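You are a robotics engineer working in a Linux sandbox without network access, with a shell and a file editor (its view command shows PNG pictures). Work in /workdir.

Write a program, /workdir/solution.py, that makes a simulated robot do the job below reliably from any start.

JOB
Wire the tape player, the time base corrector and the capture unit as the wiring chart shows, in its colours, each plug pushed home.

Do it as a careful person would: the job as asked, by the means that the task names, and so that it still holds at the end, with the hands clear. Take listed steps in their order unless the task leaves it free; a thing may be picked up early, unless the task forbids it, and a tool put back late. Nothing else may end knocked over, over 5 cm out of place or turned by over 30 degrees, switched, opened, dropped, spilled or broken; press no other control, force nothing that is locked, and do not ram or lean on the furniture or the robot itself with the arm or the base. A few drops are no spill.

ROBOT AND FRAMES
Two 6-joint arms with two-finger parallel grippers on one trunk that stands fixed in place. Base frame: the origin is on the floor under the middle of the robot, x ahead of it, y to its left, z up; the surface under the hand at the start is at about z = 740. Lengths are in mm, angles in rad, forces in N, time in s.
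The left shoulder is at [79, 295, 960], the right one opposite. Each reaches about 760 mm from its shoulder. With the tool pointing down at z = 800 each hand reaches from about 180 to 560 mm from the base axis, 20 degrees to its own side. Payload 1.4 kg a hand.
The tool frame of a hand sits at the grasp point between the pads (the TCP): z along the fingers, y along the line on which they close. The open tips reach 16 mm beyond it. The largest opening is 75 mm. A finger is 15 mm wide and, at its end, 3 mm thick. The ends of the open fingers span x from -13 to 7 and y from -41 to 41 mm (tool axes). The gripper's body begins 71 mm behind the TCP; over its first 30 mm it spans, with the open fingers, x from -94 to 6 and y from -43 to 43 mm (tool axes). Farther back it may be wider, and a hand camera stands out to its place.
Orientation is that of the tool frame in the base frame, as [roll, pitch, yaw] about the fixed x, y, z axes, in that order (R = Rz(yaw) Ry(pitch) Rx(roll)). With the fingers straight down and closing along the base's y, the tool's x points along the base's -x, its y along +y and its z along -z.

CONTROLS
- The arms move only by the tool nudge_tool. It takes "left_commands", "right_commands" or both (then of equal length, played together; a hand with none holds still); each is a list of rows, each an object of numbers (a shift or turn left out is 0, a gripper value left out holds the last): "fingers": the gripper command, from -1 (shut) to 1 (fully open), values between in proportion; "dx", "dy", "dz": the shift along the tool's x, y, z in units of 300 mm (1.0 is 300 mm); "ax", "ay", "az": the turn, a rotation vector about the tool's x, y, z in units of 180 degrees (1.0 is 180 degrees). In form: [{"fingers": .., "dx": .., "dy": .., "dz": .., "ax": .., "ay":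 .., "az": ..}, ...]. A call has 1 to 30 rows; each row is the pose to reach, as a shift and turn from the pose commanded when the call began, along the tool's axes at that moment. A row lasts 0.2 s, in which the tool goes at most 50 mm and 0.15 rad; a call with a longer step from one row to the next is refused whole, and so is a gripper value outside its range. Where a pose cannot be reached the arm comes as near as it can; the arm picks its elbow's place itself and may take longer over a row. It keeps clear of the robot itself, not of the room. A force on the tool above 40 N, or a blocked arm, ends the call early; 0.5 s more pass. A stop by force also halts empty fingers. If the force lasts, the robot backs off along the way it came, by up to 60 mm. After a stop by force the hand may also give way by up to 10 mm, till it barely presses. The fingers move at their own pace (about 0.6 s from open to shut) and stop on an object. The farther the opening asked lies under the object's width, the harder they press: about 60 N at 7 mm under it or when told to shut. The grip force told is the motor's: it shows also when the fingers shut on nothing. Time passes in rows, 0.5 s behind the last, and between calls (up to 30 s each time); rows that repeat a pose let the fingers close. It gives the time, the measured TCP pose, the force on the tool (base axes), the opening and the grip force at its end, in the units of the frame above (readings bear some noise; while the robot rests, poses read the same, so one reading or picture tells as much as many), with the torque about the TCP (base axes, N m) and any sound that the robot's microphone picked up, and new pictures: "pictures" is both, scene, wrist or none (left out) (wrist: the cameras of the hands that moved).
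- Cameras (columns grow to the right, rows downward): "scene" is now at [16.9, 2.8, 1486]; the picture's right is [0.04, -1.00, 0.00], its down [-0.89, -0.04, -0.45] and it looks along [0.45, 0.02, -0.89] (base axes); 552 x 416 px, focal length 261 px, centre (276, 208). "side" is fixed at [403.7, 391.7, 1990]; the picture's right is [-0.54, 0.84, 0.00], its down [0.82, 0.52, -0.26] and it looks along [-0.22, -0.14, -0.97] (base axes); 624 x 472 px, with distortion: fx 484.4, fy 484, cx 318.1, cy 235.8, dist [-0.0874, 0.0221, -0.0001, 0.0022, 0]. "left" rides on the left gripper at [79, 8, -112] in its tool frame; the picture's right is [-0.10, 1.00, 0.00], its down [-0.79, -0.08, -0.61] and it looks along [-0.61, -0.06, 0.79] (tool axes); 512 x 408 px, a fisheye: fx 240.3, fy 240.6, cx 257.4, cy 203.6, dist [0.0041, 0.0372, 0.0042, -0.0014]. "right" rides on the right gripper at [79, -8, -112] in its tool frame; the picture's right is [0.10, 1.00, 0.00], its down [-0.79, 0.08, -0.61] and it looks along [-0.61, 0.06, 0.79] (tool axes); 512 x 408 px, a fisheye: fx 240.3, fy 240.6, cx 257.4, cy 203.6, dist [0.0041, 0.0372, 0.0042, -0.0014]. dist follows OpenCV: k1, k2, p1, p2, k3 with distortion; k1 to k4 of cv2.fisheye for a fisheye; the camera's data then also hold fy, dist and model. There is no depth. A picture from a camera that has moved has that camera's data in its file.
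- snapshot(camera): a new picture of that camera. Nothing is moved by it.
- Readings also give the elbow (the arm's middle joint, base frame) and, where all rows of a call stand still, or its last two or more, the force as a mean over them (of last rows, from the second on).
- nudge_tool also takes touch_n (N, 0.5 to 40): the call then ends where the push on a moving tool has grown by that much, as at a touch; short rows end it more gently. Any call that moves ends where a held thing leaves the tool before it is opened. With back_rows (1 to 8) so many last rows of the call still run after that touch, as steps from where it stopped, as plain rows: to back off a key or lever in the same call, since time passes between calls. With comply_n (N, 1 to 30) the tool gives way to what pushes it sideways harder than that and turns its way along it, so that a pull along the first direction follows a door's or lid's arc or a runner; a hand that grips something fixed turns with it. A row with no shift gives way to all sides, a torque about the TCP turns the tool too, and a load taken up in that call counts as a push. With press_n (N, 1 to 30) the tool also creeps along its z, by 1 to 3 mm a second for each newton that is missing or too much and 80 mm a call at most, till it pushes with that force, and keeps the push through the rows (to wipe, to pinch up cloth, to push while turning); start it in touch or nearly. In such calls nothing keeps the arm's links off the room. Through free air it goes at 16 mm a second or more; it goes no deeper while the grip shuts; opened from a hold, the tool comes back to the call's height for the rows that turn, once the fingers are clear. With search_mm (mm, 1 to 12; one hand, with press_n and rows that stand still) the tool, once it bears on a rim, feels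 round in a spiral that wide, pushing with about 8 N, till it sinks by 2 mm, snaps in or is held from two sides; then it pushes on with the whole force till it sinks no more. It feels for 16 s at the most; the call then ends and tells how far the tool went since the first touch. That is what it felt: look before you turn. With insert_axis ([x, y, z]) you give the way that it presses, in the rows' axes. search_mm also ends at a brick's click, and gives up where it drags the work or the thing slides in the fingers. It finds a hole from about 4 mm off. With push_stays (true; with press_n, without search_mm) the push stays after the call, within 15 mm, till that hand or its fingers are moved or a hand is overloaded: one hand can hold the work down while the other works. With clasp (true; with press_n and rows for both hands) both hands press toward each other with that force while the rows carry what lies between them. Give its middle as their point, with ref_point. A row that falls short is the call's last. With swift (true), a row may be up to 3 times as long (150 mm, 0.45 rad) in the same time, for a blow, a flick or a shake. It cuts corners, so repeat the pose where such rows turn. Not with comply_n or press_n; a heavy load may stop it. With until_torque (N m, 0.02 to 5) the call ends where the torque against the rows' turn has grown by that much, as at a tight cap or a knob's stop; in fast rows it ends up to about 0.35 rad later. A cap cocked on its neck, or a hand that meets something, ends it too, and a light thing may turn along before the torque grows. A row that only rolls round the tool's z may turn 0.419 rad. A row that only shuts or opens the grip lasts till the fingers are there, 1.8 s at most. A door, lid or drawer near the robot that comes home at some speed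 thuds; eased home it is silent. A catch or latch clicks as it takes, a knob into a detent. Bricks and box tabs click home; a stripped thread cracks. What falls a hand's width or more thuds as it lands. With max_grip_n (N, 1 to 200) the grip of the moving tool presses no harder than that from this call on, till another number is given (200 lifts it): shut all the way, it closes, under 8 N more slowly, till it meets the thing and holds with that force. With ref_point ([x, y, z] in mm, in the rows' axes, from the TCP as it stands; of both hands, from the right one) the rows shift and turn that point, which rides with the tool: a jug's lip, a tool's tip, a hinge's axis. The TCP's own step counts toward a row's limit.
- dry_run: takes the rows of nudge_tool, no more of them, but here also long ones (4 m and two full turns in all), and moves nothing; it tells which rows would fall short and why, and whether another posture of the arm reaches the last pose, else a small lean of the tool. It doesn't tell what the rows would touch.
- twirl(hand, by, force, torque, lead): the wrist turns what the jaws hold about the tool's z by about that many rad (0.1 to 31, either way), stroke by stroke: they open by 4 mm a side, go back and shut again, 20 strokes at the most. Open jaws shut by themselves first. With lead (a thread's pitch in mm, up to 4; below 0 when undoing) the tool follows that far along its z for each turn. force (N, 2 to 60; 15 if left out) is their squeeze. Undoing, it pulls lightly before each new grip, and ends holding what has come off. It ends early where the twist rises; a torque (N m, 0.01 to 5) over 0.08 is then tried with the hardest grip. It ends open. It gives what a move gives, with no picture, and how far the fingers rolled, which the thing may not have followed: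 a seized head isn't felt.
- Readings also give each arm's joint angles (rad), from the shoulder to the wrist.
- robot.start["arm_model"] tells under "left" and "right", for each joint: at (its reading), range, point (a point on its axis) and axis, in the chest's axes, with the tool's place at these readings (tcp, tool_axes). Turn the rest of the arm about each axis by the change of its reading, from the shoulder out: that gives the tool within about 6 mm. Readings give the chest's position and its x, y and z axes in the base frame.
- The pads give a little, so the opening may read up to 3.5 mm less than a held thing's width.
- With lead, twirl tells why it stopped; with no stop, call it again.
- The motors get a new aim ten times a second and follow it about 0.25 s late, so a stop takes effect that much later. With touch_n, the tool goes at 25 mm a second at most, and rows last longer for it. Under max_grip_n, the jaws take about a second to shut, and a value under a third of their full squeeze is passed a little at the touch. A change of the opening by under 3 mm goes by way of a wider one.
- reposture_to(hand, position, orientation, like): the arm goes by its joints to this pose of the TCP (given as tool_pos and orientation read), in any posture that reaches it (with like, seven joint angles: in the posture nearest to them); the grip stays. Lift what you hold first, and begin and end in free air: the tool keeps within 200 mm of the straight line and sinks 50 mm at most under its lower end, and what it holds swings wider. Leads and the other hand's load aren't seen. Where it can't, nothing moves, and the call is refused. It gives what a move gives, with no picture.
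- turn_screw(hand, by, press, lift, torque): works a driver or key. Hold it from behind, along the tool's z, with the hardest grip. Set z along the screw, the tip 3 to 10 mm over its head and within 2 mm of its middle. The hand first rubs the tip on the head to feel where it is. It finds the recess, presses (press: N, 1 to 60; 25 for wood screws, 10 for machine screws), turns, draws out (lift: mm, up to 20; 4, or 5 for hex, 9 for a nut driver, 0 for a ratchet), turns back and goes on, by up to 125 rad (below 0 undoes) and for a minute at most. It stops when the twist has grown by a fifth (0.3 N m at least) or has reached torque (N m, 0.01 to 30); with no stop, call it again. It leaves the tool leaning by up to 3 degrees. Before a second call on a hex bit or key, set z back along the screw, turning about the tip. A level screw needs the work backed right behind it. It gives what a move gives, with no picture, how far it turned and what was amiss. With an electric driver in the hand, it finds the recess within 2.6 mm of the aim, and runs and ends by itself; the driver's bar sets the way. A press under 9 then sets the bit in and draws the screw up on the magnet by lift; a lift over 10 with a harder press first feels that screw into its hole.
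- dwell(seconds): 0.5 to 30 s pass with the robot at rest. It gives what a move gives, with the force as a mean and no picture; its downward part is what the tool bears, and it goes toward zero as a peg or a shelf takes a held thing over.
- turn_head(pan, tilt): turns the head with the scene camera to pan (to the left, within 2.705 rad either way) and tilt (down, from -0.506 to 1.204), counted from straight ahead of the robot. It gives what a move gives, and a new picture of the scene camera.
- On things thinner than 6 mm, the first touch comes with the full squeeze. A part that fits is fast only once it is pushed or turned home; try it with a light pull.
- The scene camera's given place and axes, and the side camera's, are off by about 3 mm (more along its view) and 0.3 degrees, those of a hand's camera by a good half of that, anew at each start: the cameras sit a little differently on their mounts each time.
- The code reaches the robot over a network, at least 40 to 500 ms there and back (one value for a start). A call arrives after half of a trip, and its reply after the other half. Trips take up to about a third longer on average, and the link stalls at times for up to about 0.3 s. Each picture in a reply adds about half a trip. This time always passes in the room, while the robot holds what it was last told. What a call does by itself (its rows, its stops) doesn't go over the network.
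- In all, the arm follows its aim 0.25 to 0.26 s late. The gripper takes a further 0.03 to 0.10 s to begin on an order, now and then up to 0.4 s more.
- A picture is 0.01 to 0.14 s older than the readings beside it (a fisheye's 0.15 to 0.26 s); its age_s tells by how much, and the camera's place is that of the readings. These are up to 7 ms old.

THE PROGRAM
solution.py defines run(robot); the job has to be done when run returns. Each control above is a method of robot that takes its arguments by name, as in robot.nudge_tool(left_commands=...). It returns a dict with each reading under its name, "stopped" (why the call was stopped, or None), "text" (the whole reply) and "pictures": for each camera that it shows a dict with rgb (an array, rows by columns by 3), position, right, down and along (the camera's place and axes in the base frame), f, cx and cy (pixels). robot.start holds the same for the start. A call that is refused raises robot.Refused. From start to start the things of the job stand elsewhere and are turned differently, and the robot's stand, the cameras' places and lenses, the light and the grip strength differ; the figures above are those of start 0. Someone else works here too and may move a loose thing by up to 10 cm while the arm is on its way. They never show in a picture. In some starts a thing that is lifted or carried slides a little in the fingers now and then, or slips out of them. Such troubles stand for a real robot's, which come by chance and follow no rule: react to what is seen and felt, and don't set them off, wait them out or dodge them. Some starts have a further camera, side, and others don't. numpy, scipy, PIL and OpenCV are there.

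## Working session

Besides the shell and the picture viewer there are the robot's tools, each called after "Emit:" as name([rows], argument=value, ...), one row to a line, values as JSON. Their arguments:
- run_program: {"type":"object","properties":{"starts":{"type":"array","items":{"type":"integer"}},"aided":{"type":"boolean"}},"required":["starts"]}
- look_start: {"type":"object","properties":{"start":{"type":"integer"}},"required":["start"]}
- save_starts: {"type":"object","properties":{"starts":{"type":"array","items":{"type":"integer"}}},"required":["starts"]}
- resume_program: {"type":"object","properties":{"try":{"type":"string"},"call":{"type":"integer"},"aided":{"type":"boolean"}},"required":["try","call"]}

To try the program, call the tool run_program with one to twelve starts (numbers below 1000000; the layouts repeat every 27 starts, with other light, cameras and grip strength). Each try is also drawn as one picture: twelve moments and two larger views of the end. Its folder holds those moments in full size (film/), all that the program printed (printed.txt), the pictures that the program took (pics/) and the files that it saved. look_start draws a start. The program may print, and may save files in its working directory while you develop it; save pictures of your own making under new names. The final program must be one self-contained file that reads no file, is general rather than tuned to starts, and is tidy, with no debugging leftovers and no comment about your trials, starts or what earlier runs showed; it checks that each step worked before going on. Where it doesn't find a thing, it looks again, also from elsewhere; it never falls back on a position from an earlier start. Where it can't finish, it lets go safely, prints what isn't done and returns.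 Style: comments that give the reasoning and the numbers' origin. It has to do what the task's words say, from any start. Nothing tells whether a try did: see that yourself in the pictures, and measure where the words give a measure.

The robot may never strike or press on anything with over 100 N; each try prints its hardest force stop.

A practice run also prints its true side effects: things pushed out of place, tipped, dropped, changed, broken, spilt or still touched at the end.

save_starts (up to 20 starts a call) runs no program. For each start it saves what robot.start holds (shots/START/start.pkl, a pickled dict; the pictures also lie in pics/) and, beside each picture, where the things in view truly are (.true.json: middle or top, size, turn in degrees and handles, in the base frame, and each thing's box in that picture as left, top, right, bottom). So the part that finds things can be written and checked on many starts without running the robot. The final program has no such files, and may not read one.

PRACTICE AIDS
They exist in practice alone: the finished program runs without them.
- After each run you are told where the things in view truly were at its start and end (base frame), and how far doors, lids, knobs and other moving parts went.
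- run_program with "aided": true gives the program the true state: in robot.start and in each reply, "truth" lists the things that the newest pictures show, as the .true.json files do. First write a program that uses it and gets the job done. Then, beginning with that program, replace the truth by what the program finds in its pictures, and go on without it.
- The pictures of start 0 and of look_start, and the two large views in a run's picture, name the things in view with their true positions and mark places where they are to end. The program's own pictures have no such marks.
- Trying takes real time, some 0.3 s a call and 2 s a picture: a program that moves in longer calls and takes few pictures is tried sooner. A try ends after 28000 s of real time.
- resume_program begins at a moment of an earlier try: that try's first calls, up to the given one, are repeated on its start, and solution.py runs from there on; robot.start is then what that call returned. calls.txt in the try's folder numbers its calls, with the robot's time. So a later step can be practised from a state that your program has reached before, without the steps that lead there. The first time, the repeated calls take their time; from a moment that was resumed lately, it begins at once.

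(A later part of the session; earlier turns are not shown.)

View /workdir/runs/030_start113/film.png

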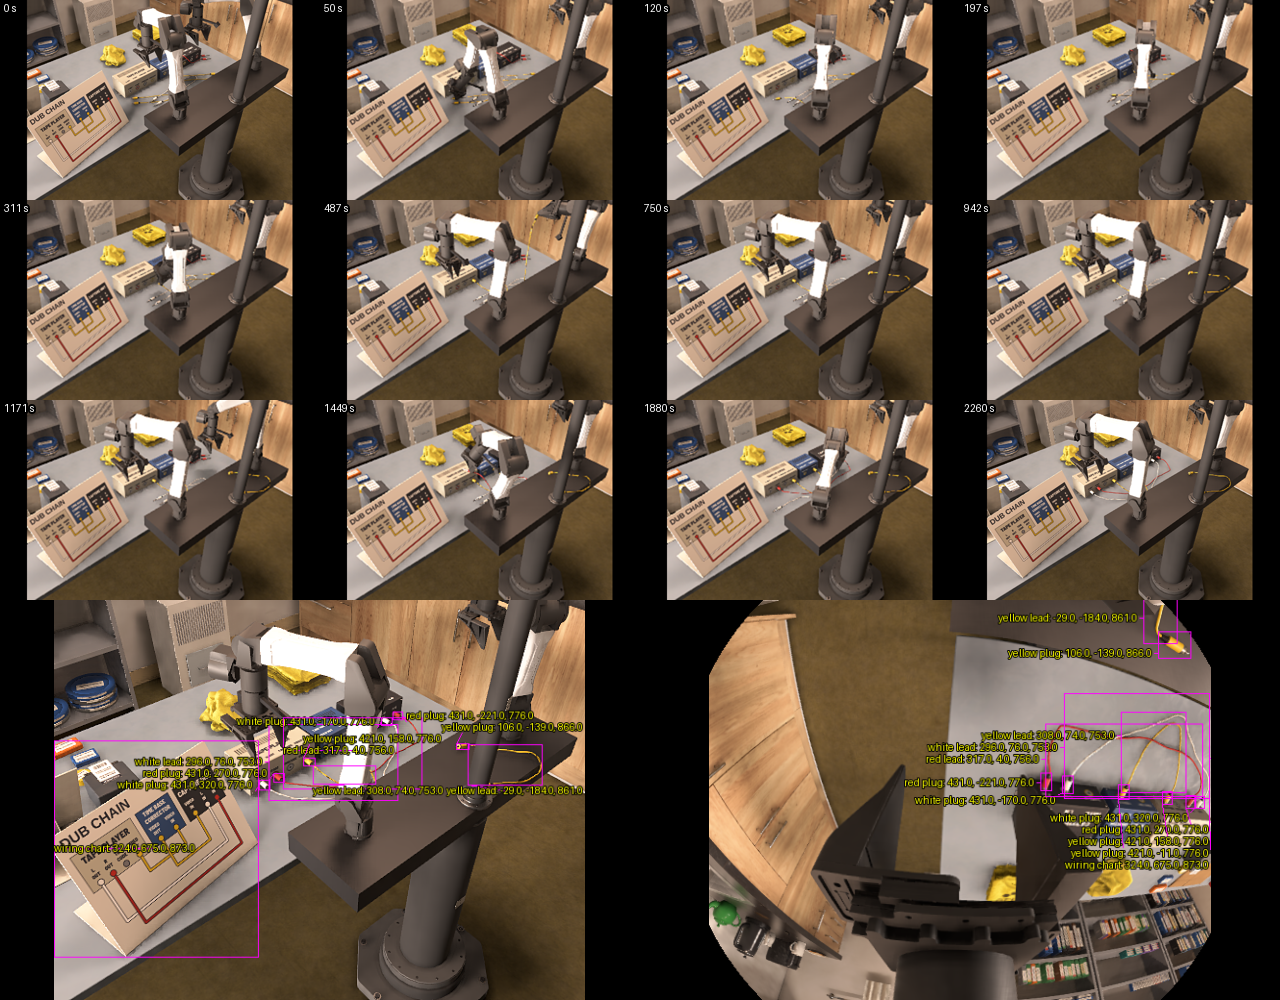

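```bash
cd /workdir; cat dev/parts/70_job.py
```

```text
# ---------------------------------------------------------------- the job

# The wiring chart: each lead's colour and its sockets from left to right. The short leads go
# first, for the long ones will lie across them. Then the half of the table where the lead is looked for first,
# which also tells the two yellow leads apart.
WIRING = [("yellow", "player VIDEO OUT", "corrector VIDEO IN", "left"),
          ("yellow", "corrector VIDEO OUT", "capture VIDEO IN", "right"),
          ("red", "player R OUT", "capture R IN", "right"),
          ("white", "player L OUT", "capture L IN", "left")]
LENGTHS = {"yellow": 460.0, "red": 712.0, "white": 712.0}  # of a hanging lead, from the fingers to its lower tip
SLACK = 130.0  # so much of that goes into the plugs and the bends behind them
NEAR_EDGE = TABLE_FRONT - 70  # lifting one plug pushes the other 35 mm aside, and a loop swings as far again
SOCKET_NAMES = [s[0] for s in SOCKETS]

# A plug's next move: its grasp, its socket, the spot where it is laid down on the way (None:
# it goes straight in), and where its lead's other plug is landed (None: the lead isn't hoisted).
Move = namedtuple("Move", "plug grasp spot socket landing")


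class Lead:
    """A lead, and what is known of how it lies."""

    def __init__(self, colour, left, right, side):
        self.colour, self.length, self.sockets = colour, LENGTHS[colour], [SOCKET_NAMES.index(n) for n in (left, right)]
        self.side = SIDES[side]  # where its trailing plug lies
        self.leading = self.trailing = None  # places of the plug that goes in first, and of the other
        self.failed, self.refuted = [], []  # places where a grasp failed, and where a plug turned out to be none

    def far_socket(self, side):
        """The socket to fill first, so that the lead is drawn out along the table and its other plug lies free."""
        return self.sockets[side > 0]

    def distance(self, place):
        return min(np.linalg.norm((place - end)[:2]) for end in (self.leading, self.trailing) if end is not None)


def count_near(places, plug):
    return sum(np.linalg.norm(plug.middle - place) < 15 for place in places)


class Job:
    """Keeps track of the leads and decides what to do next."""

    def __init__(self, robot):
        self.rig = Rig(robot)
        self.row, self.planner = self.rig.row, Planner(self.rig)
        self.hands = Hands(self.rig, self.planner)
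        self.leads = [Lead(*line) for line in WIRING]
        self.home = set()  # the sockets whose plug has snapped in

    def park(self, arm):
        """High and to its own side: above the chart and out of the other arm's way."""
        p = np.array([230, 400 * arm.sign, 1045])
        for _ in range(2):
            if np.linalg.norm(arm.pose()[0] - p) > 60:
                self.rig.travel(arm, p, hand_axes(0, 0))

    def use(self, arm):
        for other in self.rig.arms.values():
            if other is not arm:
                self.park(other)

    def calibrate(self, arm):
        """Looks at the row with this hand until it is recognised."""
        self.use(arm)
        for x, y, z, tilt in ((340, 120, 910, 33), (330, 0, 900, 33), (330, 220, 920, 30), (300, 60, 960, 15)):
            self.rig.move(arm, (np.array([x, y * arm.sign, z]), hand_axes(0, np.radians(tilt))))
            if self.rig.look(arm, search=True).marks >= 6:
                return True
        return False

    def look_from(self, p, tilt):
        """A picture from near p, by the arm on that side, with the hand square to the row."""
        arm = self.rig.arms["left" if p[1] > 0 else "right"]
        self.use(arm)
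        R, outline = hand_axes(self.row.heading, tilt), hand_outline(75)
        for _ in range(30):
            if clearance(self.row, p, R, outline) > 15 and arm.reaches(p, R, 0.05):
                break
            p = p + 15 * unit([320, 100 * arm.sign, 920] - p)
        self.rig.travel(arm, p, R, fingers=75)
        return self.rig.look(arm)

    def survey(self, place):
        """A picture of the table round a place, which it has just short of the fingertips."""
        return self.look_from(np.r_[np.clip(place[0] - 10, 240, 460), place[1], 900], 0.0)

    def anchors(self, lead):
        return [socket for socket in lead.sockets if socket in self.row.plugged]

    def loose_plugs(self, view, lead):
        """The plugs of a lead that a picture shows lying on the table, best first."""
        seated = view.pixels(self.row.point(SOCKET_S[list(self.row.plugged)], SEATED + 4))

        def counts(points):
            apart = np.linalg.norm(view.pixels(points)[:, None] - seated, axis=2).min(1, initial=99)
            return on_open_table(self.row, points) & (apart > 8)

        twins = [twin for twin in self.leads if twin.colour == lead.colour and len(self.anchors(twin)) < 2]
        return [plug for plug in find_plugs(view, counts)
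                if plug.colour == lead.colour and plug.score > DOUBTFUL and on_open_table(self.row, plug.at(COLLAR_END))
                and min(twins, key=lambda twin: twin.distance(plug.middle)) is lead]

    def sightings(self, lead):
        """Yields a lead's loose plugs with the picture that shows them, looking from ever more places."""
        anchored = bool(self.anchors(lead))
        near = SOCKET_S[lead.far_socket(-lead.side)]
        ways = [(-60, 210), (100, 150), (-120, 70), (250, 130), (0, 30), (200, 220), (400, 130), (550, 130)]
        places = [self.row.point(near + lead.side * way, out) for way, out in ways[:4 if anchored else None]]
        doubtful = []
        for place in [lead.leading] * (lead.leading is not None and not anchored) + [lead.trailing] + places:
            view = self.survey(place)
            plugs = self.loose_plugs(view, lead)
            note("survey", place, plugs)  #DEV
            sure = [plug for plug in plugs if plug.score > SURE + 0.03 and count_near(lead.refuted, plug) < 2]
            if sure:
                yield [fit_lying(view, plug) for plug in sure[:3]], view
            doubtful += [(plug, view) for plug in plugs if plug not in sure and not count_near(lead.refuted, plug)]
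        if len(lead.refuted) < (1 if anchored else 4):
            for plug, view in sorted(doubtful, key=lambda d: -d[0].score):
                yield [fit_lying(view, plug)], view  # the hand looks again from close by before it takes anything

    def landing(self, lead, side, out):
        """Where to land a hoisted lead's loose plug, so that little slack is left once the far socket is filled."""
        out = np.clip(out, 90, 145) if lead.colour == "yellow" else 120  # the first leads keep to their own lanes
        return self.row.point(SOCKET_S[lead.far_socket(side)] - side * 0.75 * lead.length, out, TABLE_Z)

    def plan_for(self, lead, plug, clutter, rooms):
        """The Move that takes this plug of a lead on, or None."""
        failures, anchors = count_near(lead.failed, plug), self.anchors(lead)
        socket, source, ways = lead.far_socket(lead.side), lead.trailing, [(None, None)]
        if failures > 2:
            return None
        if anchors:
            socket, source = sum(lead.sockets) - anchors[0], self.row.point(SOCKET_S[anchors[0]], 60)
        elif lead.leading is None or lead.distance(plug.middle) < np.linalg.norm((plug.middle - lead.leading)[:2]):
            source = self.landing(lead, lead.side, self.row.local(plug.middle)[1])
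            ways = [(arm, source) for arm in self.planner.arms
                    if arm.sign * plug.middle[1] > -40 and hoisting_pose(arm, source, lead.length)] + ways
        for hoister, landing in ways:
            errand = Errand(socket, clutter, source, lead.length - SLACK)
            plan = self.planner.plan(plug, errand, failures, rooms, hoister)
            if plan:
                return Move(plug, *plan, socket, landing)
        return None

    def choose(self, lead):
        """Looks for the lead's loose plugs, and gives the best Move for one of them, or None."""
        anchored, rooms = bool(self.anchors(lead)), (6.0, -2.0)
        alone = all(self.anchors(other) for other in self.leads if other is not lead)

        def cost(move, plugs):
            plug, grasp, _, _, landing = move
            if anchored or lead.leading is not None:  # go on with the plug last handled
                return np.linalg.norm(plug.middle - (lead.trailing if anchored else lead.leading))
            # With the inner plug ahead, the lead's own curve turns both plugs toward the panels. But a lead
            # that lies across this one slides down to the plug left behind, which mustn't be near the edge.
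            outermost = max(self.row.local(each.middle)[1] for each in plugs)
            order = self.row.local(plug.middle)[1] * (1 if alone or outermost < NEAR_EDGE else -1)
            return grasp.risk + count_near(lead.failed, plug) + 2 * (landing is None) + order / 40

        cramped = []
        for plugs, view in self.sightings(lead):
            clutter = Clutter(view)
            if anchored:
                plugs = [min(plugs, key=lambda plug: np.linalg.norm(plug.middle - lead.trailing))]
            moves = [self.plan_for(lead, plug, clutter, rooms) for plug in plugs[:2]]
            if any(moves):
                move = min(filter(None, moves), key=lambda each: cost(each, plugs[:2]))
                s = self.row.local(move.plug.middle)[0]
                if move.spot and abs(SOCKET_S[move.socket] - s) > 200:  # a better spot may lie beyond this picture
                    clutter.add(self.survey(self.row.point(0.3 * s + 0.7 * SOCKET_S[move.socket], 130)))
                    note("first spot", move.spot)  #DEV
                    move = self.plan_for(lead, move.plug, clutter, rooms) or move
                return move
            cramped += [(plug, clutter) for plug in plugs if not anchored]
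        # The hand's outline is drawn some 5 mm too large. Use that up only if there is no other way.
        return next(filter(None, (self.plan_for(lead, plug, clutter, [-9.0]) for plug, clutter in cramped[:4])), None)

    def deliver(self, lead, grasp, held, spot, socket, landing):
        """Takes the held plug to its socket, or to a spot on the way there."""
        arm, loose = grasp.arm, not self.anchors(lead)
        lead.failed, lead.refuted = [], []
        top = None if landing is None else hoisting_pose(arm, landing, lead.length)
        if top:
            self.hands.hoist(arm, held, *top)
            lead.trailing = landing + 45 * unit(self.row.point(SOCKET_S[socket], 120, TABLE_Z) - landing)
        if spot is not None:
            place = self.hands.lay_down(grasp, held, spot, high=loose).middle
        else:
            outcome = self.hands.plug_in(arm, held, socket, high=loose)
            place = arm.pose()[0]
            self.record(socket, outcome)
            if outcome == "partly":
                self.secure([socket])
        if loose:
            lead.leading = place
            probe(self.rig, "END", arm)  #DEV
        else:
            lead.trailing = place

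    def advance(self, lead):
        """Tries to move a loose plug of the lead on; gives False if there is none that a hand can take."""
        move = self.choose(lead)
        if not move:
            return False
        plug, grasp, spot, socket, landing = move
        note("PLAN", socket, plug, np.round(self.row.local(plug.middle)[:2]), grasp.arm.side, np.degrees(grasp[1:4]), grasp.along, spot, "room", grasp.room, "HOIST" * (landing is not None))  #DEV
        self.use(grasp.arm)
        outcome, held = self.hands.pick(plug, grasp)
        if outcome == "held":
            self.deliver(lead, grasp, held, spot, socket, landing)
        else:
            note("PICK FAILED", outcome)  #DEV
            (lead.failed if outcome == "failed" else lead.refuted).append(plug.middle)
        return True

    def retrieve(self, lead):
        """Gets back a plug that hangs off the table or lies out of reach, by hoisting the lead by its other end."""
        for anchor, side in product(self.anchors(lead), (lead.side, -lead.side)):
            landing, socket = self.landing(lead, side, 120), lead.far_socket(side)
            for arm in self.planner.leans(anchor):
                grasp, spot = Grasp(arm, 0.0, PLUG_TILT, 0.0, REAR), None
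                if not hoisting_pose(arm, landing, lead.length):
                    continue
                if arm not in self.planner.leans(socket):
                    clutter = Clutter(self.survey(self.row.point(ROW_MIDDLE, 130)))
                    errand = Errand(socket, clutter, landing, lead.length - SLACK)
                    plan = self.planner.resting_place(lead.colour, [grasp], errand)
                    if not plan:
                        continue
                    spot = plan[1]
                note("HAUL", anchor, arm.side, "to", socket, spot)  #DEV
                self.use(arm)
                held = self.hands.unplug(arm, anchor)
                if held:
                    self.record(anchor, "missed")
                    lead.side = side
                    self.deliver(lead, grasp, held, spot, socket, landing)
                else:
                    self.secure([anchor])
                return True
        return False

    def connect(self, lead):
        """Plugs in both ends of a lead, as far as that can be done in a dozen moves."""
        retrievals = 0
        for _ in range(12):
            if len(self.anchors(lead)) == 2:
                break
            if not self.advance(lead):
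                retrievals += 1
                if retrievals > 2 or not self.retrieve(lead):
                    break

    def record(self, socket, outcome):
        """Notes whether a socket's plug is "home", "partly" in, or not there."""
        self.home.discard(socket)
        self.row.plugged.discard(socket)
        if outcome in ("home", "partly"):
            self.row.plugged.add(socket)
        if outcome == "home":
            self.home.add(socket)
        for lead in self.leads:
            if socket in lead.sockets and len(self.anchors(lead)) == 1:
                lead.side = 1 if self.anchors(lead)[0] == lead.sockets[1] else -1
                if socket not in self.row.plugged:
                    lead.trailing = self.row.point(SOCKET_S[socket], 90)

    def inspect(self, sockets):
        """How far (mm) the plug in each of these neighbouring sockets is short of home; None where there is none."""
        view = self.look_from(self.row.point(SOCKET_S[sockets].mean(), 35, 875), np.radians(15))
        plugged, self.row.plugged = self.row.plugged, set()
        rings = [s for s, z in self.row.match_marks(view, 3)[0] if z == SOCKET_Z]
        self.row.plugged, found = plugged, {}
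        for socket in sockets:
            colour = SOCKETS[socket][1]
            joints = self.row.point(SOCKET_S[socket], SEATED + np.arange(-3, PINS[colour][0]))
            scores = template_scores(view, joints, np.tile(self.row.inward, (len(joints), 1)))[colour]
            # The long pin is hidden, so every plug is drawn with the short one.
            plug = fit_plug(view, Plug("yellow", joints[scores.argmax()], self.row.inward),
                            [2 * self.row.inward, np.cross(UP, self.row.inward)], [])
            empty = SOCKET_S[socket] in rings and scores.max() < 0.5
            found[socket] = None if empty else self.row.local(plug.joint)[1] - SEATED
            note("INSPECT", socket, view.marks, "ring", SOCKET_S[socket] in rings, "score", float(scores.max()), int(scores.argmax()) - 3, found[socket], f"V{view.n}")  #DEV
        return found

    def secure(self, sockets):
        """Looks at the plugs in neighbouring sockets, and pushes on any that hasn't snapped in or stands out."""
        for attempt in range(3):
            loose = []
            for socket, short in self.inspect(sockets).items():
                if short is None:
                    self.record(socket, "missed")
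                elif socket not in self.home or short > 0.6:  # a seated plug is seen 1.5 mm too deep, give or take 0.6
                    self.record(socket, "partly")
                    loose.append((socket, short))
            for socket, short in loose if attempt < 2 else []:
                arm = next(iter(self.planner.leans(socket)))
                self.use(arm)
                self.record(socket, self.hands.push_home(arm, socket, short))
            sockets = [socket for socket, _ in loose if socket in self.row.plugged]
            if not sockets:
                break

    def wire(self):
        """Connects all leads, checks all plugs, and repeats that while it still helps."""
        if not all(self.calibrate(self.rig.arms[side]) for side in ("right", "left")):
            return
        for lead in self.leads:
            lead.trailing = self.row.point(ROW_MIDDLE - 260 * lead.side, 130)
        for _ in range(3):  # what one lead hinders may work once the others are out of the way
            before = set(self.home)
            for lead in self.leads:
                self.connect(lead)
            for group in ([0, 1], [3, 4], [5, 6], [7, 8]):
                if self.row.plugged & set(group):
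                    self.secure([socket for socket in group if socket in self.row.plugged])
            if len(self.home) == 2 * len(self.leads) or self.home == before:
                break


def run(robot):
    job = Job(robot)
    try:
        job.wire()
    except Exception as error:  # such as a refused move; whatever it is, no plug may stay in the fingers
        print(f"Stopped early: {error!r}")
        note("REFUSED", _tb.format_exc())  #DEV
        for arm in job.rig.arms.values():
            if arm.width < OPENING:
                job.hands.put_away(arm)
    for arm in job.rig.arms.values():
        job.park(arm)
    missing = [SOCKET_NAMES[socket] for lead in job.leads for socket in lead.sockets if socket not in job.home]
    print("Not done: no plug is home in " + ", ".join(missing) + "." if missing else "All four leads are plugged home.")
```

```bash
cd /workdir; cat dev/parts/60_hands.py
```

```text
# ---------------------------------------------------------------- taking, laying down, plugging in

# What the opening reads between the soft pads.
BODY_GRIP = (10.0, 15.5)  # on the 14 mm body: about 13, more while it sits askew
LONE_BODY = 13.9  # gently held it reads 13.7 at most; with a cable caught under its side, 14.1 or more
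THIN_GRIP = 8.0  # a cable, boot or pin reads 3 to 7
EMPTY_GRIP = 1.5
GENTLE_GRIP = 10  # N
SEATED = 29.0  # from the panel to the joint of a plug that is home


def holds(arm):
    return arm.width > EMPTY_GRIP


def holds_body(arm):
    return BODY_GRIP[0] < arm.width < BODY_GRIP[1]


def holds_body_alone(arm):
    return BODY_GRIP[0] < arm.width < LONE_BODY


def holds_one_thing(arm):
    return EMPTY_GRIP < arm.width < THIN_GRIP or holds_body_alone(arm)


def plugs_near(view, plug, radius):
    return find_plugs(view, lambda points: np.linalg.norm((points - plug.middle)[:, :2], axis=1) < radius)


def confirms(seen, planned):
    """Whether a close picture shows the plug planned for. A weak sighting will do where the first one was strong."""
    in_place = np.linalg.norm(seen.middle - planned.middle) < 8
    score = max(seen.score, in_place * (seen.score + planned.score) / 2)
    return seen.colour == planned.colour and seen.axis @ planned.axis > 0.8 and score > SURE


def refit_held(view, held):
    """The plug in the hand, measured anew across the line of sight; only a touch can tell how far off it is."""
    plug = held.carried_to(view.tcp, view.tool)
    side = view.tool[:, 1]
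    lift = unit(np.cross(plug.middle - view.eye, side))
    # It may have slid, so first seek the black boot amid the body, which is bright in red light whatever its colour.
    shifts = np.arange(-14, 15)
    boot = [plug.at(along) + across * side for along, across in product((-5, -3, -1), (-1.5, 0, 1.5))]
    top = np.cross(side, plug.axis) * np.sign(np.cross(side, plug.axis)[2])
    body = [plug.joint + 5.5 * way for way in (side, -side, top, unit(top + side), unit(top - side))]
    boot, body = (view.sample(view.smooth, points + shifts[:, None, None] * lift)[..., 0] for points in (boot, body))
    contrast = np.log(np.sort(body, 1)[:, 1] + 10) - np.log(boot.mean(1) + 10)
    plug = plug.moved(shifts[np.argmax(contrast - 0.01 * np.abs(shifts))] * lift, 0 * UP)
    return fit_plug(view, plug, [1.5 * side, 2 * lift], []).relative_to(view.tcp, view.tool)


class Hands:
    """Moves single plugs."""

    def __init__(self, rig, planner):
        self.rig, self.row, self.planner = rig, rig.row, planner

    def let_go(self, arm, opening=26.0):
        """Takes the strain off the arm, opens the fingers a little and lifts them clear."""
        self.rig.relax(arm)
        self.rig.grip(arm, opening)
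        p, R = arm.pose()
        self.rig.move(arm, (p + 25 * UP, R), (p + 60 * UP - 10 * self.row.inward, R), step=12)

    def close(self, arm, fits):
        """Shuts the fingers gently, and firmly only if they fit what they should hold.

        The full squeeze would shoot out a plug that is caught askew or together with a cable,
        and it sinks a bare cable so deep into the pads that the hand reads as empty.
        """
        for force in (GENTLE_GRIP, 200):
            self.rig.grip(arm, 0, max_grip_n=force)
            note("grip", arm.width)  #DEV
            if not fits(arm):
                self.rig.look(arm, calibrate=False)  #DEV
                return False
            self.rig.relax(arm)
            if arm.width < THIN_GRIP:
                break
        return True

    def touch_down(self, arm, p, R):
        """Comes down to a pose on the table, the last 6 mm slowly."""
        self.rig.move(arm, (p + 6 * UP, R), within=2.5, step=8, touching=True)
        for depth in (0, 4, 8):  # a far-stretched arm may stick short of the table
            if not arm.loaded and (depth == 0 or arm.pose()[0][2] > p[2] + 5 and arm.force[2] < 5):
                self.rig.move(arm, (p - depth * UP, R), step=2, touching=True)
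        self.rig.relax(arm)  # the fingertips are to slide over the table, not to press on it

    def pick(self, plug, grasp):
        """Takes a plug from the table.

        Gives the outcome ("held", "gone" or "failed") and the plug's pose in the hand.
        Unless it is held, the fingers are open and clear.
        """
        rig, arm = self.rig, grasp.arm
        p, R = grasp.pose(plug)
        if not rig.travel(arm, p + 95 * UP, R, fingers=OPENING):
            return "failed", None
        high = rig.look(arm)
        seen = [other for other in plugs_near(high, plug, 55) if other.score > DOUBTFUL]
        same = [other for other in seen if confirms(other, plug)]
        note("hover", plug, seen)  #DEV
        if not same:
            return "gone", None
        nearest = min(same, key=lambda other: np.linalg.norm(other.middle - plug.middle))
        planned, plug = plug, fit_pitch(high, fit_lying(high, nearest))
        # As far as there is room, follow the plug's heading as seen now, and its pitch, which the pads keep.
        pitch = np.clip(plug.pitch, -0.17, 0.17) * (grasp.along == REAR)
        ways = product((0.0, min(grasp.room, 0) - 4), (0, wrap(planned.heading - plug.heading)), (pitch, pitch / 2, 0))
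        grasps = (grasp._replace(room=room, turn=grasp.turn + turn, tilt=grasp.tilt + tilt)
                  for room, turn, tilt in ways)
        grasp = next((grasp for grasp in grasps if self.planner.allows(grasp, plug, 0.03)), None)
        if grasp is None:
            return "gone" if np.linalg.norm(plug.middle - planned.middle) > 15 else "failed", None
        # Beside another plug, open only so far that the finger enters the groove between the two.
        # A leaning hand opens little, or its upper finger would stay above the plug.
        others = [other.middle for other in seen if other is not nearest]
        spacing = min([np.linalg.norm(other - plug.middle) for other in others], default=99)
        opening = 22.0 if grasp.lean else float(np.clip(2 * spacing - 20, 21, OPENING))
        p, R = grasp.pose(plug, opening)
        rig.move(arm, (p + 24 * UP, R), fingers=opening, within=2.5)
        plug, disagreement = triangulate(high, rig.look(arm, calibrate=False), plug)
        note("low", plug, disagreement)  #DEV
        if disagreement > 5 or not -10 < plug.joint[2] - LYING_Z < 25:  # it has been moved meanwhile
            rig.move(arm, (p + 60 * UP, R))
            return "gone", None
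        p, R = grasp.pose(plug, opening)
        self.touch_down(arm, p - 3 * UP, R)  # the arm is soft: aimed too low, it only rests lightly on the table
        note("down", (arm.pose()[0] - p) @ hand_axes(stance_of(R)[0], 0) * [-1, 1, -1], arm.force)  #DEV
        if not self.close(arm, holds_body_alone if grasp.along == REAR else holds_one_thing):
            self.let_go(arm, opening)
            return "failed", None
        # Closing has centred the plug between the pads and set it parallel to them.
        held = plug.relative_to(*arm.pose())
        axis = unit(held.axis * [1, 0, 1])
        held = Plug(held.colour, held.at(grasp.along) * [1, 0, 1] - axis * grasp.along, axis)
        if grasp.along == REAR:
            prior = held  #DEV
            held = refit_held(rig.look(arm, calibrate=False), held)
            note("HELD", prior.joint, prior.axis, held.joint, arm.width)  #DEV
            _LOG.setdefault("held", []).append((len(_LOG["views"]) - 1, prior.__dict__, held.__dict__))  #DEV
        self.lift_off(arm, held)
        return "held", held

    def lift_off(self, arm, held):
        """Lifts the plug backward, so that its pin slips from under any cable instead of hooking it."""
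        p, R = arm.pose()
        for way in (45, 25):
            back = p + 28 * UP - way * (R @ held.axis) * [1, 1, 0]
            if clearance(self.row, back, R, hand_outline(14, held)) > 8 and arm.reaches(back, R, 0.03):
                self.rig.move(arm, (p + 10 * UP, R), (back, R), step=10)
                break

    def hoist(self, arm, held, top, axes):
        """Lifts a whole lead by the plug in the hand, and lowers it till its other plug leans on the table.

        That frees it from under other leads, and lands the loose plug well away from the table's edge.
        """
        p, R = arm.pose()
        top = top + 55 * (axes @ held.axis) * [1, 1, 0]  # the cable runs on for some 55 mm before it hangs straight
        self.rig.move(arm, (np.r_[p[:2], 980], R), (top, axes), step=12)  # any lead lifted along gets time to slide off
        probe(self.rig, "TOP", arm)  #DEV
        self.rig.move(arm, (top - 75 * UP, axes), step=2.8)  # slowly: a swinging plug then touches down in mid-swing
        probe(self.rig, "LOW", arm)  #DEV

    def lay_down(self, grasp, held, spot, high):
        """Carries the plug to a place on the table and leaves it there. Gives where it should be."""
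        rig, arm = self.rig, grasp.arm
        R = hand_axes(spot.heading + grasp.settled.turn, grasp.tilt)
        p = spot.middle - R @ held.middle
        p[2] = max(p[2], TABLE_Z - (hand_outline(14) @ R.T)[:, 2].min() - 1)
        if rig.travel(arm, p + 30 * UP, R, held=held, high=high) and holds(arm):
            rig.look(arm)
            self.touch_down(arm, p, R)
        plug = held.carried_to(*arm.pose())
        note("LAID", plug, arm.width)  #DEV
        self.put_away(arm)
        return plug

    def put_away(self, arm):
        """Lowers what the hand may still hold to the table, out in front of the row, and lets go."""
        p, R = arm.pose()
        if holds(arm) and p[2] > TABLE_Z + 28:
            s, out, _ = self.row.local(p)
            self.rig.relax(arm)
            way = [(self.row.point(s, max(out, 115), z), R) for z in (p[2], TABLE_Z + 20)]
            self.rig.move(arm, *way, step=12, touching=True)
        self.let_go(arm)

    def finish(self, arm, outcome):
        """Lets go of a plug that is in its socket, and lays down one that isn't."""
        note("OUTCOME", outcome)  #DEV
        if outcome in ("home", "partly"):
            self.let_go(arm)
        else:
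            self.put_away(arm)
        return outcome

    def plug_in(self, arm, held, socket, high):
        """Puts the held plug into a socket and lets go; gives the outcome of the Insertion."""
        return self.finish(arm, Insertion(self.rig, arm, held, socket, self.planner.leans(socket)[arm]).run(high))

    def take_plugged(self, arm, socket, short):
        """Takes hold of a plug that sticks in a socket, short (mm) of its seat; gives its Insertion, or None."""
        rig, lean = self.rig, self.planner.leans(socket)[arm]
        plug = Plug(SOCKETS[socket][1], self.row.point(SOCKET_S[socket], SEATED + short), self.row.inward)
        R = hand_axes(self.row.heading, PLUG_TILT, lean)
        p = plug.at(REAR - 2) - R @ [1, 0, 10]
        if rig.travel(arm, p + 45 * UP, R, fingers=OPENING):
            rig.look(arm)
            rig.move(arm, (p + 20 * UP, R), within=2.5)
            rig.move(arm, (p, R), within=2.5, step=8)
            if self.close(arm, holds_body):
                return Insertion(rig, arm, plug.relative_to(*arm.pose()), socket, lean)
        return None

    def push_home(self, arm, socket, short):
        """Pushes on a plug that sticks short (mm) of its seat; failing that, puts it in anew."""
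        insertion, outcome = self.take_plugged(arm, socket, short), "partly"
        if insertion and insertion.drive():
            outcome = "home"
        elif insertion and insertion.withdraw():
            outcome = insertion.run(high=False)
        note("PUSHED", socket, short)  #DEV
        return self.finish(arm, outcome)

    def unplug(self, arm, socket):
        """Pulls a plug out; gives its pose in the hand, or None if it stays where it is."""
        insertion = self.take_plugged(arm, socket, 0)
        if insertion and insertion.withdraw():
            self.rig.move(arm, insertion.pose(0, max(insertion.tip()[1], 30), 5))
            return insertion.held
        self.let_go(arm)
        return None


class Insertion:
    """Puts the plug in one hand into one socket.

    The joints stick and slip, so the tip lands some 2 mm from its aim, and the hole
    takes it only from about 1.5 mm off. Rubbing it round a small spiral closes that gap.
    """

    # Where to centre the spiral (mm to the right and up), try after try.
    AIMS = [(0, 0), (0, -3.5), (0, 3.5), (3.5, -1), (-3.5, -1), (0, -7), (0, 7)]
    # Under a push the links bend, so that the tip is read this much deeper and higher than it is (mm/N).
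    FLEX_IN, FLEX_UP = 0.3, 0.18

    def __init__(self, rig, arm, held, socket, lean):
        self.rig, self.row, self.arm, self.held, self.socket, self.lean = rig, rig.row, arm, held, socket, lean
        self.snaps = rig.heard.count("snap")

    @property
    def snapped(self):
        """Whether the plug has been heard to snap into its seat."""
        return self.rig.heard.count("snap") > self.snaps

    @property
    def astray(self):
        """Whether the tip has left the socket's ring, or the arm is too far stretched to be steered."""
        right, _, up = self.tip()
        return abs(right) > 14 or abs(up) > 25 or self.arm.q[2] < STRETCHED

    def pose(self, right, gap, up):
        """The tool's pose that has the plug square to the panel and its tip so far from the socket's mouth."""
        R = hand_axes(self.row.heading, PLUG_TILT, self.lean)
        R = rot(np.cross(R @ self.held.axis, self.row.inward)) @ R
        return self.row.point(SOCKET_S[self.socket] + right, gap, SOCKET_Z + up) - R @ self.held.tip, R

    def tip(self):
        """The inverse of pose(), for the arm as it stands."""
        place = self.row.local(self.held.carried_to(*self.arm.pose()).tip)
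        return np.array(place) - [SOCKET_S[self.socket], 0, SOCKET_Z]

    def true_gap(self):
        return self.tip()[1] - self.FLEX_IN * self.arm.force @ self.row.inward

    def push(self, stages):
        """Leads the tip through stages (place, force)."""
        stages = [(*self.pose(*place), force) for place, force in stages]
        self.rig.push(self.arm, stages, self.row.point(SOCKET_S[self.socket]))

    def press(self, step, *forces):
        """Presses straight on, aiming step (mm) deeper; gives how far the tip went."""
        before = self.tip()
        self.push([(before - [0, step, 0], force * self.row.inward) for force in forces])
        note("  press", forces, "tip", self.tip(), "F", self.arm.force)  #DEV
        return before[1] - self.tip()[1]

    def land(self, right, up):
        """Sets the tip lightly on the panel; gives whether the plug is still in the fingers."""
        rig, arm = self.rig, self.arm
        for gap, within in ((20, None), (6, 2.5)):
            rig.move(arm, self.pose(right, gap, up), within=within)
            if not holds_body(arm):
                return False
            self.held = refit_held(rig.look(arm), self.held)
        rig.move(arm, self.pose(right, -3, up), touching=True)
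        note("LAND", self.socket, right, up, "tip", self.tip(), "held", self.held.joint)  #DEV
        for _ in range(3):  # a push that meets nothing carries the soft wrist some 4 mm a newton
            if self.press(0.6, 1, 2) < 3.5:
                break
        return holds_body(arm)

    def rub(self, right, up):
        """Three widening turns, 3 mm out, at 4 N. The tip sticks unless it is also pushed along its way."""
        gap, across, stages = self.tip()[1], direction(self.row.heading - np.pi / 2), []
        for k in range(26):
            cos, sin, part = np.cos(k * np.pi / 4), np.sin(k * np.pi / 4), min(1, (k + 2) / 22)
            place = right + 3 * part * cos, gap, up + 4 * self.FLEX_UP + 3 * part * sin
            stages.append((place, 4 * self.row.inward + 1.4 * (1 + part) * (cos * UP - sin * across)))
        self.push(stages)
        note("  rub tip", self.tip(), "F", self.arm.force)  #DEV

    def square(self):
        """With the pin in the hole, a tip that seems too high or low shows that the plug's pitch was misjudged.

        That jams a long pin; a short one goes in all the same.
        """
        error = self.tip()[2] + self.FLEX_UP * self.arm.force @ self.row.inward
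        if abs(error) > 2.5 and self.held.length > PIN:
            plug = self.held.carried_to(*self.arm.pose())
            self.held = Plug(plug.colour, plug.joint, plug.tip - error * UP - plug.joint).relative_to(*self.arm.pose())
            note("SQUARE", error)  #DEV

    def drive(self, panel=-np.inf):
        """Pushes ever harder while the plug doesn't advance; gives whether it snapped in (that takes 12 to 18 N)."""
        force = 6
        for _ in range(16):
            if self.snapped or force > 21 or self.astray or not holds_body(self.arm):
                break
            if self.press(3, force) < 1.5:
                force += 3
                if self.true_gap() < panel - 4:
                    self.square()
        if self.snapped and holds_body(self.arm):
            self.press(1, np.clip(force + 3, 15, 21))  # the catch takes a millimetre or two short of the stop
        return self.snapped

    def withdraw(self):
        """Pulls the plug straight out; gives whether it came."""
        for force in (4, 7, 10, 13, 16, 16, 16):
            if self.true_gap() < 3:
                self.press(-6, -force)
        self.rig.relax(self.arm)
        return self.true_gap() > 0

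    def run(self, high):
        """Gives "home", "partly" (it sticks in the socket), "missed" or "lost"."""
        rig, arm = self.rig, self.arm
        if rig.travel(arm, *self.pose(0, 40, 12), held=self.held, high=high) and holds_body(arm):
            self.held = refit_held(rig.look(arm), self.held)
        else:
            return "lost"
        for right, up in self.AIMS:
            if not self.land(right, up):
                return "lost"
            if self.astray:
                break
            panel = self.true_gap()
            self.rub(right, up)
            if self.drive(max(panel, -3)):
                note("HOME", self.socket, self.held.colour, arm.side, "panel %.1f end %.1f" % (panel, self.true_gap()))  #DEV
                return "home"
            if not holds_body(arm):
                return "lost"
            rig.relax(arm)
            note("NOSNAP panel %.1f end %.1f" % (panel, self.true_gap()), self.tip())  #DEV
            if self.true_gap() < panel - 12:  # a long pin is well in, and the fingertips have met the panel
                return "partly"
            rig.move(arm, self.pose(right, self.tip()[1] + 20, up), touching=True)
            note("  back", self.tip(), "F", arm.force)  #DEV
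            if self.true_gap() < panel - 3:  # it withstands a light pull
                return "partly"
            if self.astray or panel < -10:  # so far back in the fingers, the plug lets them meet the panel first
                break
        return "missed"
```

```bash
cd /workdir; cat dev/fp.py; wc -l runs/030_start113/calls.txt; awk 'NR>=95 && NR<=200' runs/030_start113/calls.txt | cut -c1-220; ls runs/030_start113/pics | grep png | head -80 | tr '\n' ' '
```

```text
# fp.py RUN from to [cols scale]: contact sheet of the program's pictures number from..to
import sys,glob,cv2,numpy as np
r=sys.argv[1]; a,b=int(sys.argv[2]),int(sys.argv[3]); n=int(sys.argv[4]) if len(sys.argv)>4 else 3; sc=float(sys.argv[5]) if len(sys.argv)>5 else 1
fs=sorted(f for f in glob.glob(f'/workdir/runs/{r}/pics/*.png') if '/000_' not in f)
ts=[l.split()[:2] for l in open(f'/workdir/runs/{r}/calls.txt') if 'snapshot' in l]
ims=[]
for k in range(a,b+1):
    im=cv2.resize(cv2.imread(fs[k-1]),None,fx=sc,fy=sc,interpolation=cv2.INTER_AREA); cv2.putText(im,f'{k} c{ts[k-1][0]} {ts[k-1][1]}s {fs[k-1].split("_")[-1][0]}',(5,18),0,0.55,(0,255,0),2); ims.append(im)
while len(ims)%n: ims.append(ims[0]*0)
cv2.imwrite('/workdir/dev/v/fp.png',np.vstack([np.hstack(ims[i:i+n]) for i in range(0,len(ims),n)]))
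856 runs/030_start113/calls.txt
95 229.1 s nudge_tool
96 231.0 s nudge_tool
97 232.9 s nudge_tool
98 233.3 s snapshot
99 235.7 s nudge_tool
100 237.4 s nudge_tool
101 237.8 s snapshot
102 240.0 s nudge_tool
103 241.6 s nudge_tool
104 248.2 s nudge_tool
105 249.7 s nudge_tool
106 251.2 s nudge_tool
107 252.7 s nudge_tool
108 254.2 s nudge_tool
109 255.7 s nudge_tool
110 257.2 s nudge_tool
111 258.9 s nudge_tool
112 260.6 s nudge_tool
113 263.9 s nudge_tool
114 269.2 s nudge_tool
115 269.5 s snapshot
116 276.6 s nudge_tool
117 277.0 s snapshot
118 280.4 s nudge_tool
119 280.9 s snapshot
120 283.5 s nudge_tool
121 285.2 s nudge_tool
122 286.9 s nudge_tool
123 288.8 s nudge_tool
124 290.6 s nudge_tool
125 292.4 s nudge_tool
126 295.1 s nudge_tool
127 296.4 s nudge_tool
128 298.9 s nudge_tool
129 300.2 s nudge_tool
130 301.7 s nudge_tool
131 302.9 s nudge_tool
132 303.4 s snapshot
133 306.8 s nudge_tool
134 311.4 s nudge_tool
135 311.7 s snapshot
136 314.0 s nudge_tool
137 314.4 s snapshot
138 316.6 s nudge_tool
139 317.0 s snapshot
140 319.0 s nudge_tool
141 320.7 s nudge_tool
142 327.2 s nudge_tool
143 328.7 s nudge_tool
144 330.4 s nudge_tool
145 332.0 s nudge_tool
146 333.4 s nudge_tool
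147 334.9 s nudge_tool
148 337.0 s nudge_tool
149 339.6 s nudge_tool
150 340.9 s nudge_tool
151 342.6 s nudge_tool
152 345.9 s nudge_tool
153 350.9 s nudge_tool
154 355.4 s nudge_tool
155 355.8 s snapshot
156 363.0 s nudge_tool
157 368.1 s nudge_tool
158 372.4 s nudge_tool
159 372.8 s snapshot
160 376.0 s nudge_tool
161 377.7 s nudge_tool
162 378.1 s snapshot
163 380.1 s nudge_tool
164 382.0 s nudge_tool
165 383.9 s nudge_tool
166 385.8 s nudge_tool
167 387.6 s nudge_tool
168 389.5 s nudge_tool
169 392.6 s nudge_tool
170 396.1 s nudge_tool
171 399.2 s nudge_tool
172 400.5 s nudge_tool
173 403.6 s nudge_tool
174 404.9 s nudge_tool
175 406.6 s nudge_tool
176 410.1 s nudge_tool
177 414.8 s nudge_tool
178 419.5 s nudge_tool
179 424.0 s nudge_tool
180 424.4 s snapshot
181 430.9 s nudge_tool
182 431.3 s snapshot
183 436.9 s nudge_tool
184 440.0 s nudge_tool
185 440.4 s snapshot
186 443.4 s nudge_tool
187 445.2 s nudge_tool
188 447.1 s nudge_tool
189 447.5 s snapshot
190 450.2 s nudge_tool
191 452.5 s nudge_tool
192 453.8 s nudge_tool
193 455.9 s nudge_tool
194 457.2 s nudge_tool
195 458.7 s nudge_tool
196 460.0 s nudge_tool
197 464.8 s nudge_tool
198 469.3 s nudge_tool
199 474.4 s nudge_tool
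200 476.9 s nudge_tool
000_left.png 000_right.png 000_scene.png 000_side.png 004_right.png 008_left.png 012_left.png 015_left.png 019_left.png 022_left.png 044_left.png 063_left.png 067_left.png 071_left.png 082_left.png 087_left.png 089_left.png 093_left.png 108_left.png 111_left.png 127_left.png 130_left.png 146_left.png 148_left.png 151_left.png 165_left.png 169_left.png 171_left.png 173_left.png 191_right.png 196_left.png 199_left.png 219_right.png 221_right.png 225_right.png 229_right.png 260_right.png 309_right.png 311_right.png 313_right.png 316_right.png 318_right.png 321_left.png 326_right.png 330_left.png 332_left.png 334_left.png 338_left.png 342_right.png 344_right.png 346_right.png 349_right.png 351_right.png 354_left.png 358_right.png 363_left.png 365_left.png 367_left.png 370_left.png 375_right.png 377_right.png 379_right.png 381_right.png 383_right.png 387_left.png 391_right.png 394_left.png 396_left.png 398_left.png 401_left.png 404_right.png 406_right.png 408_right.png 410_right.png 412_right.png 415_left.png 420_right.png 424_left.png 426_left.png 428_left.png 
```

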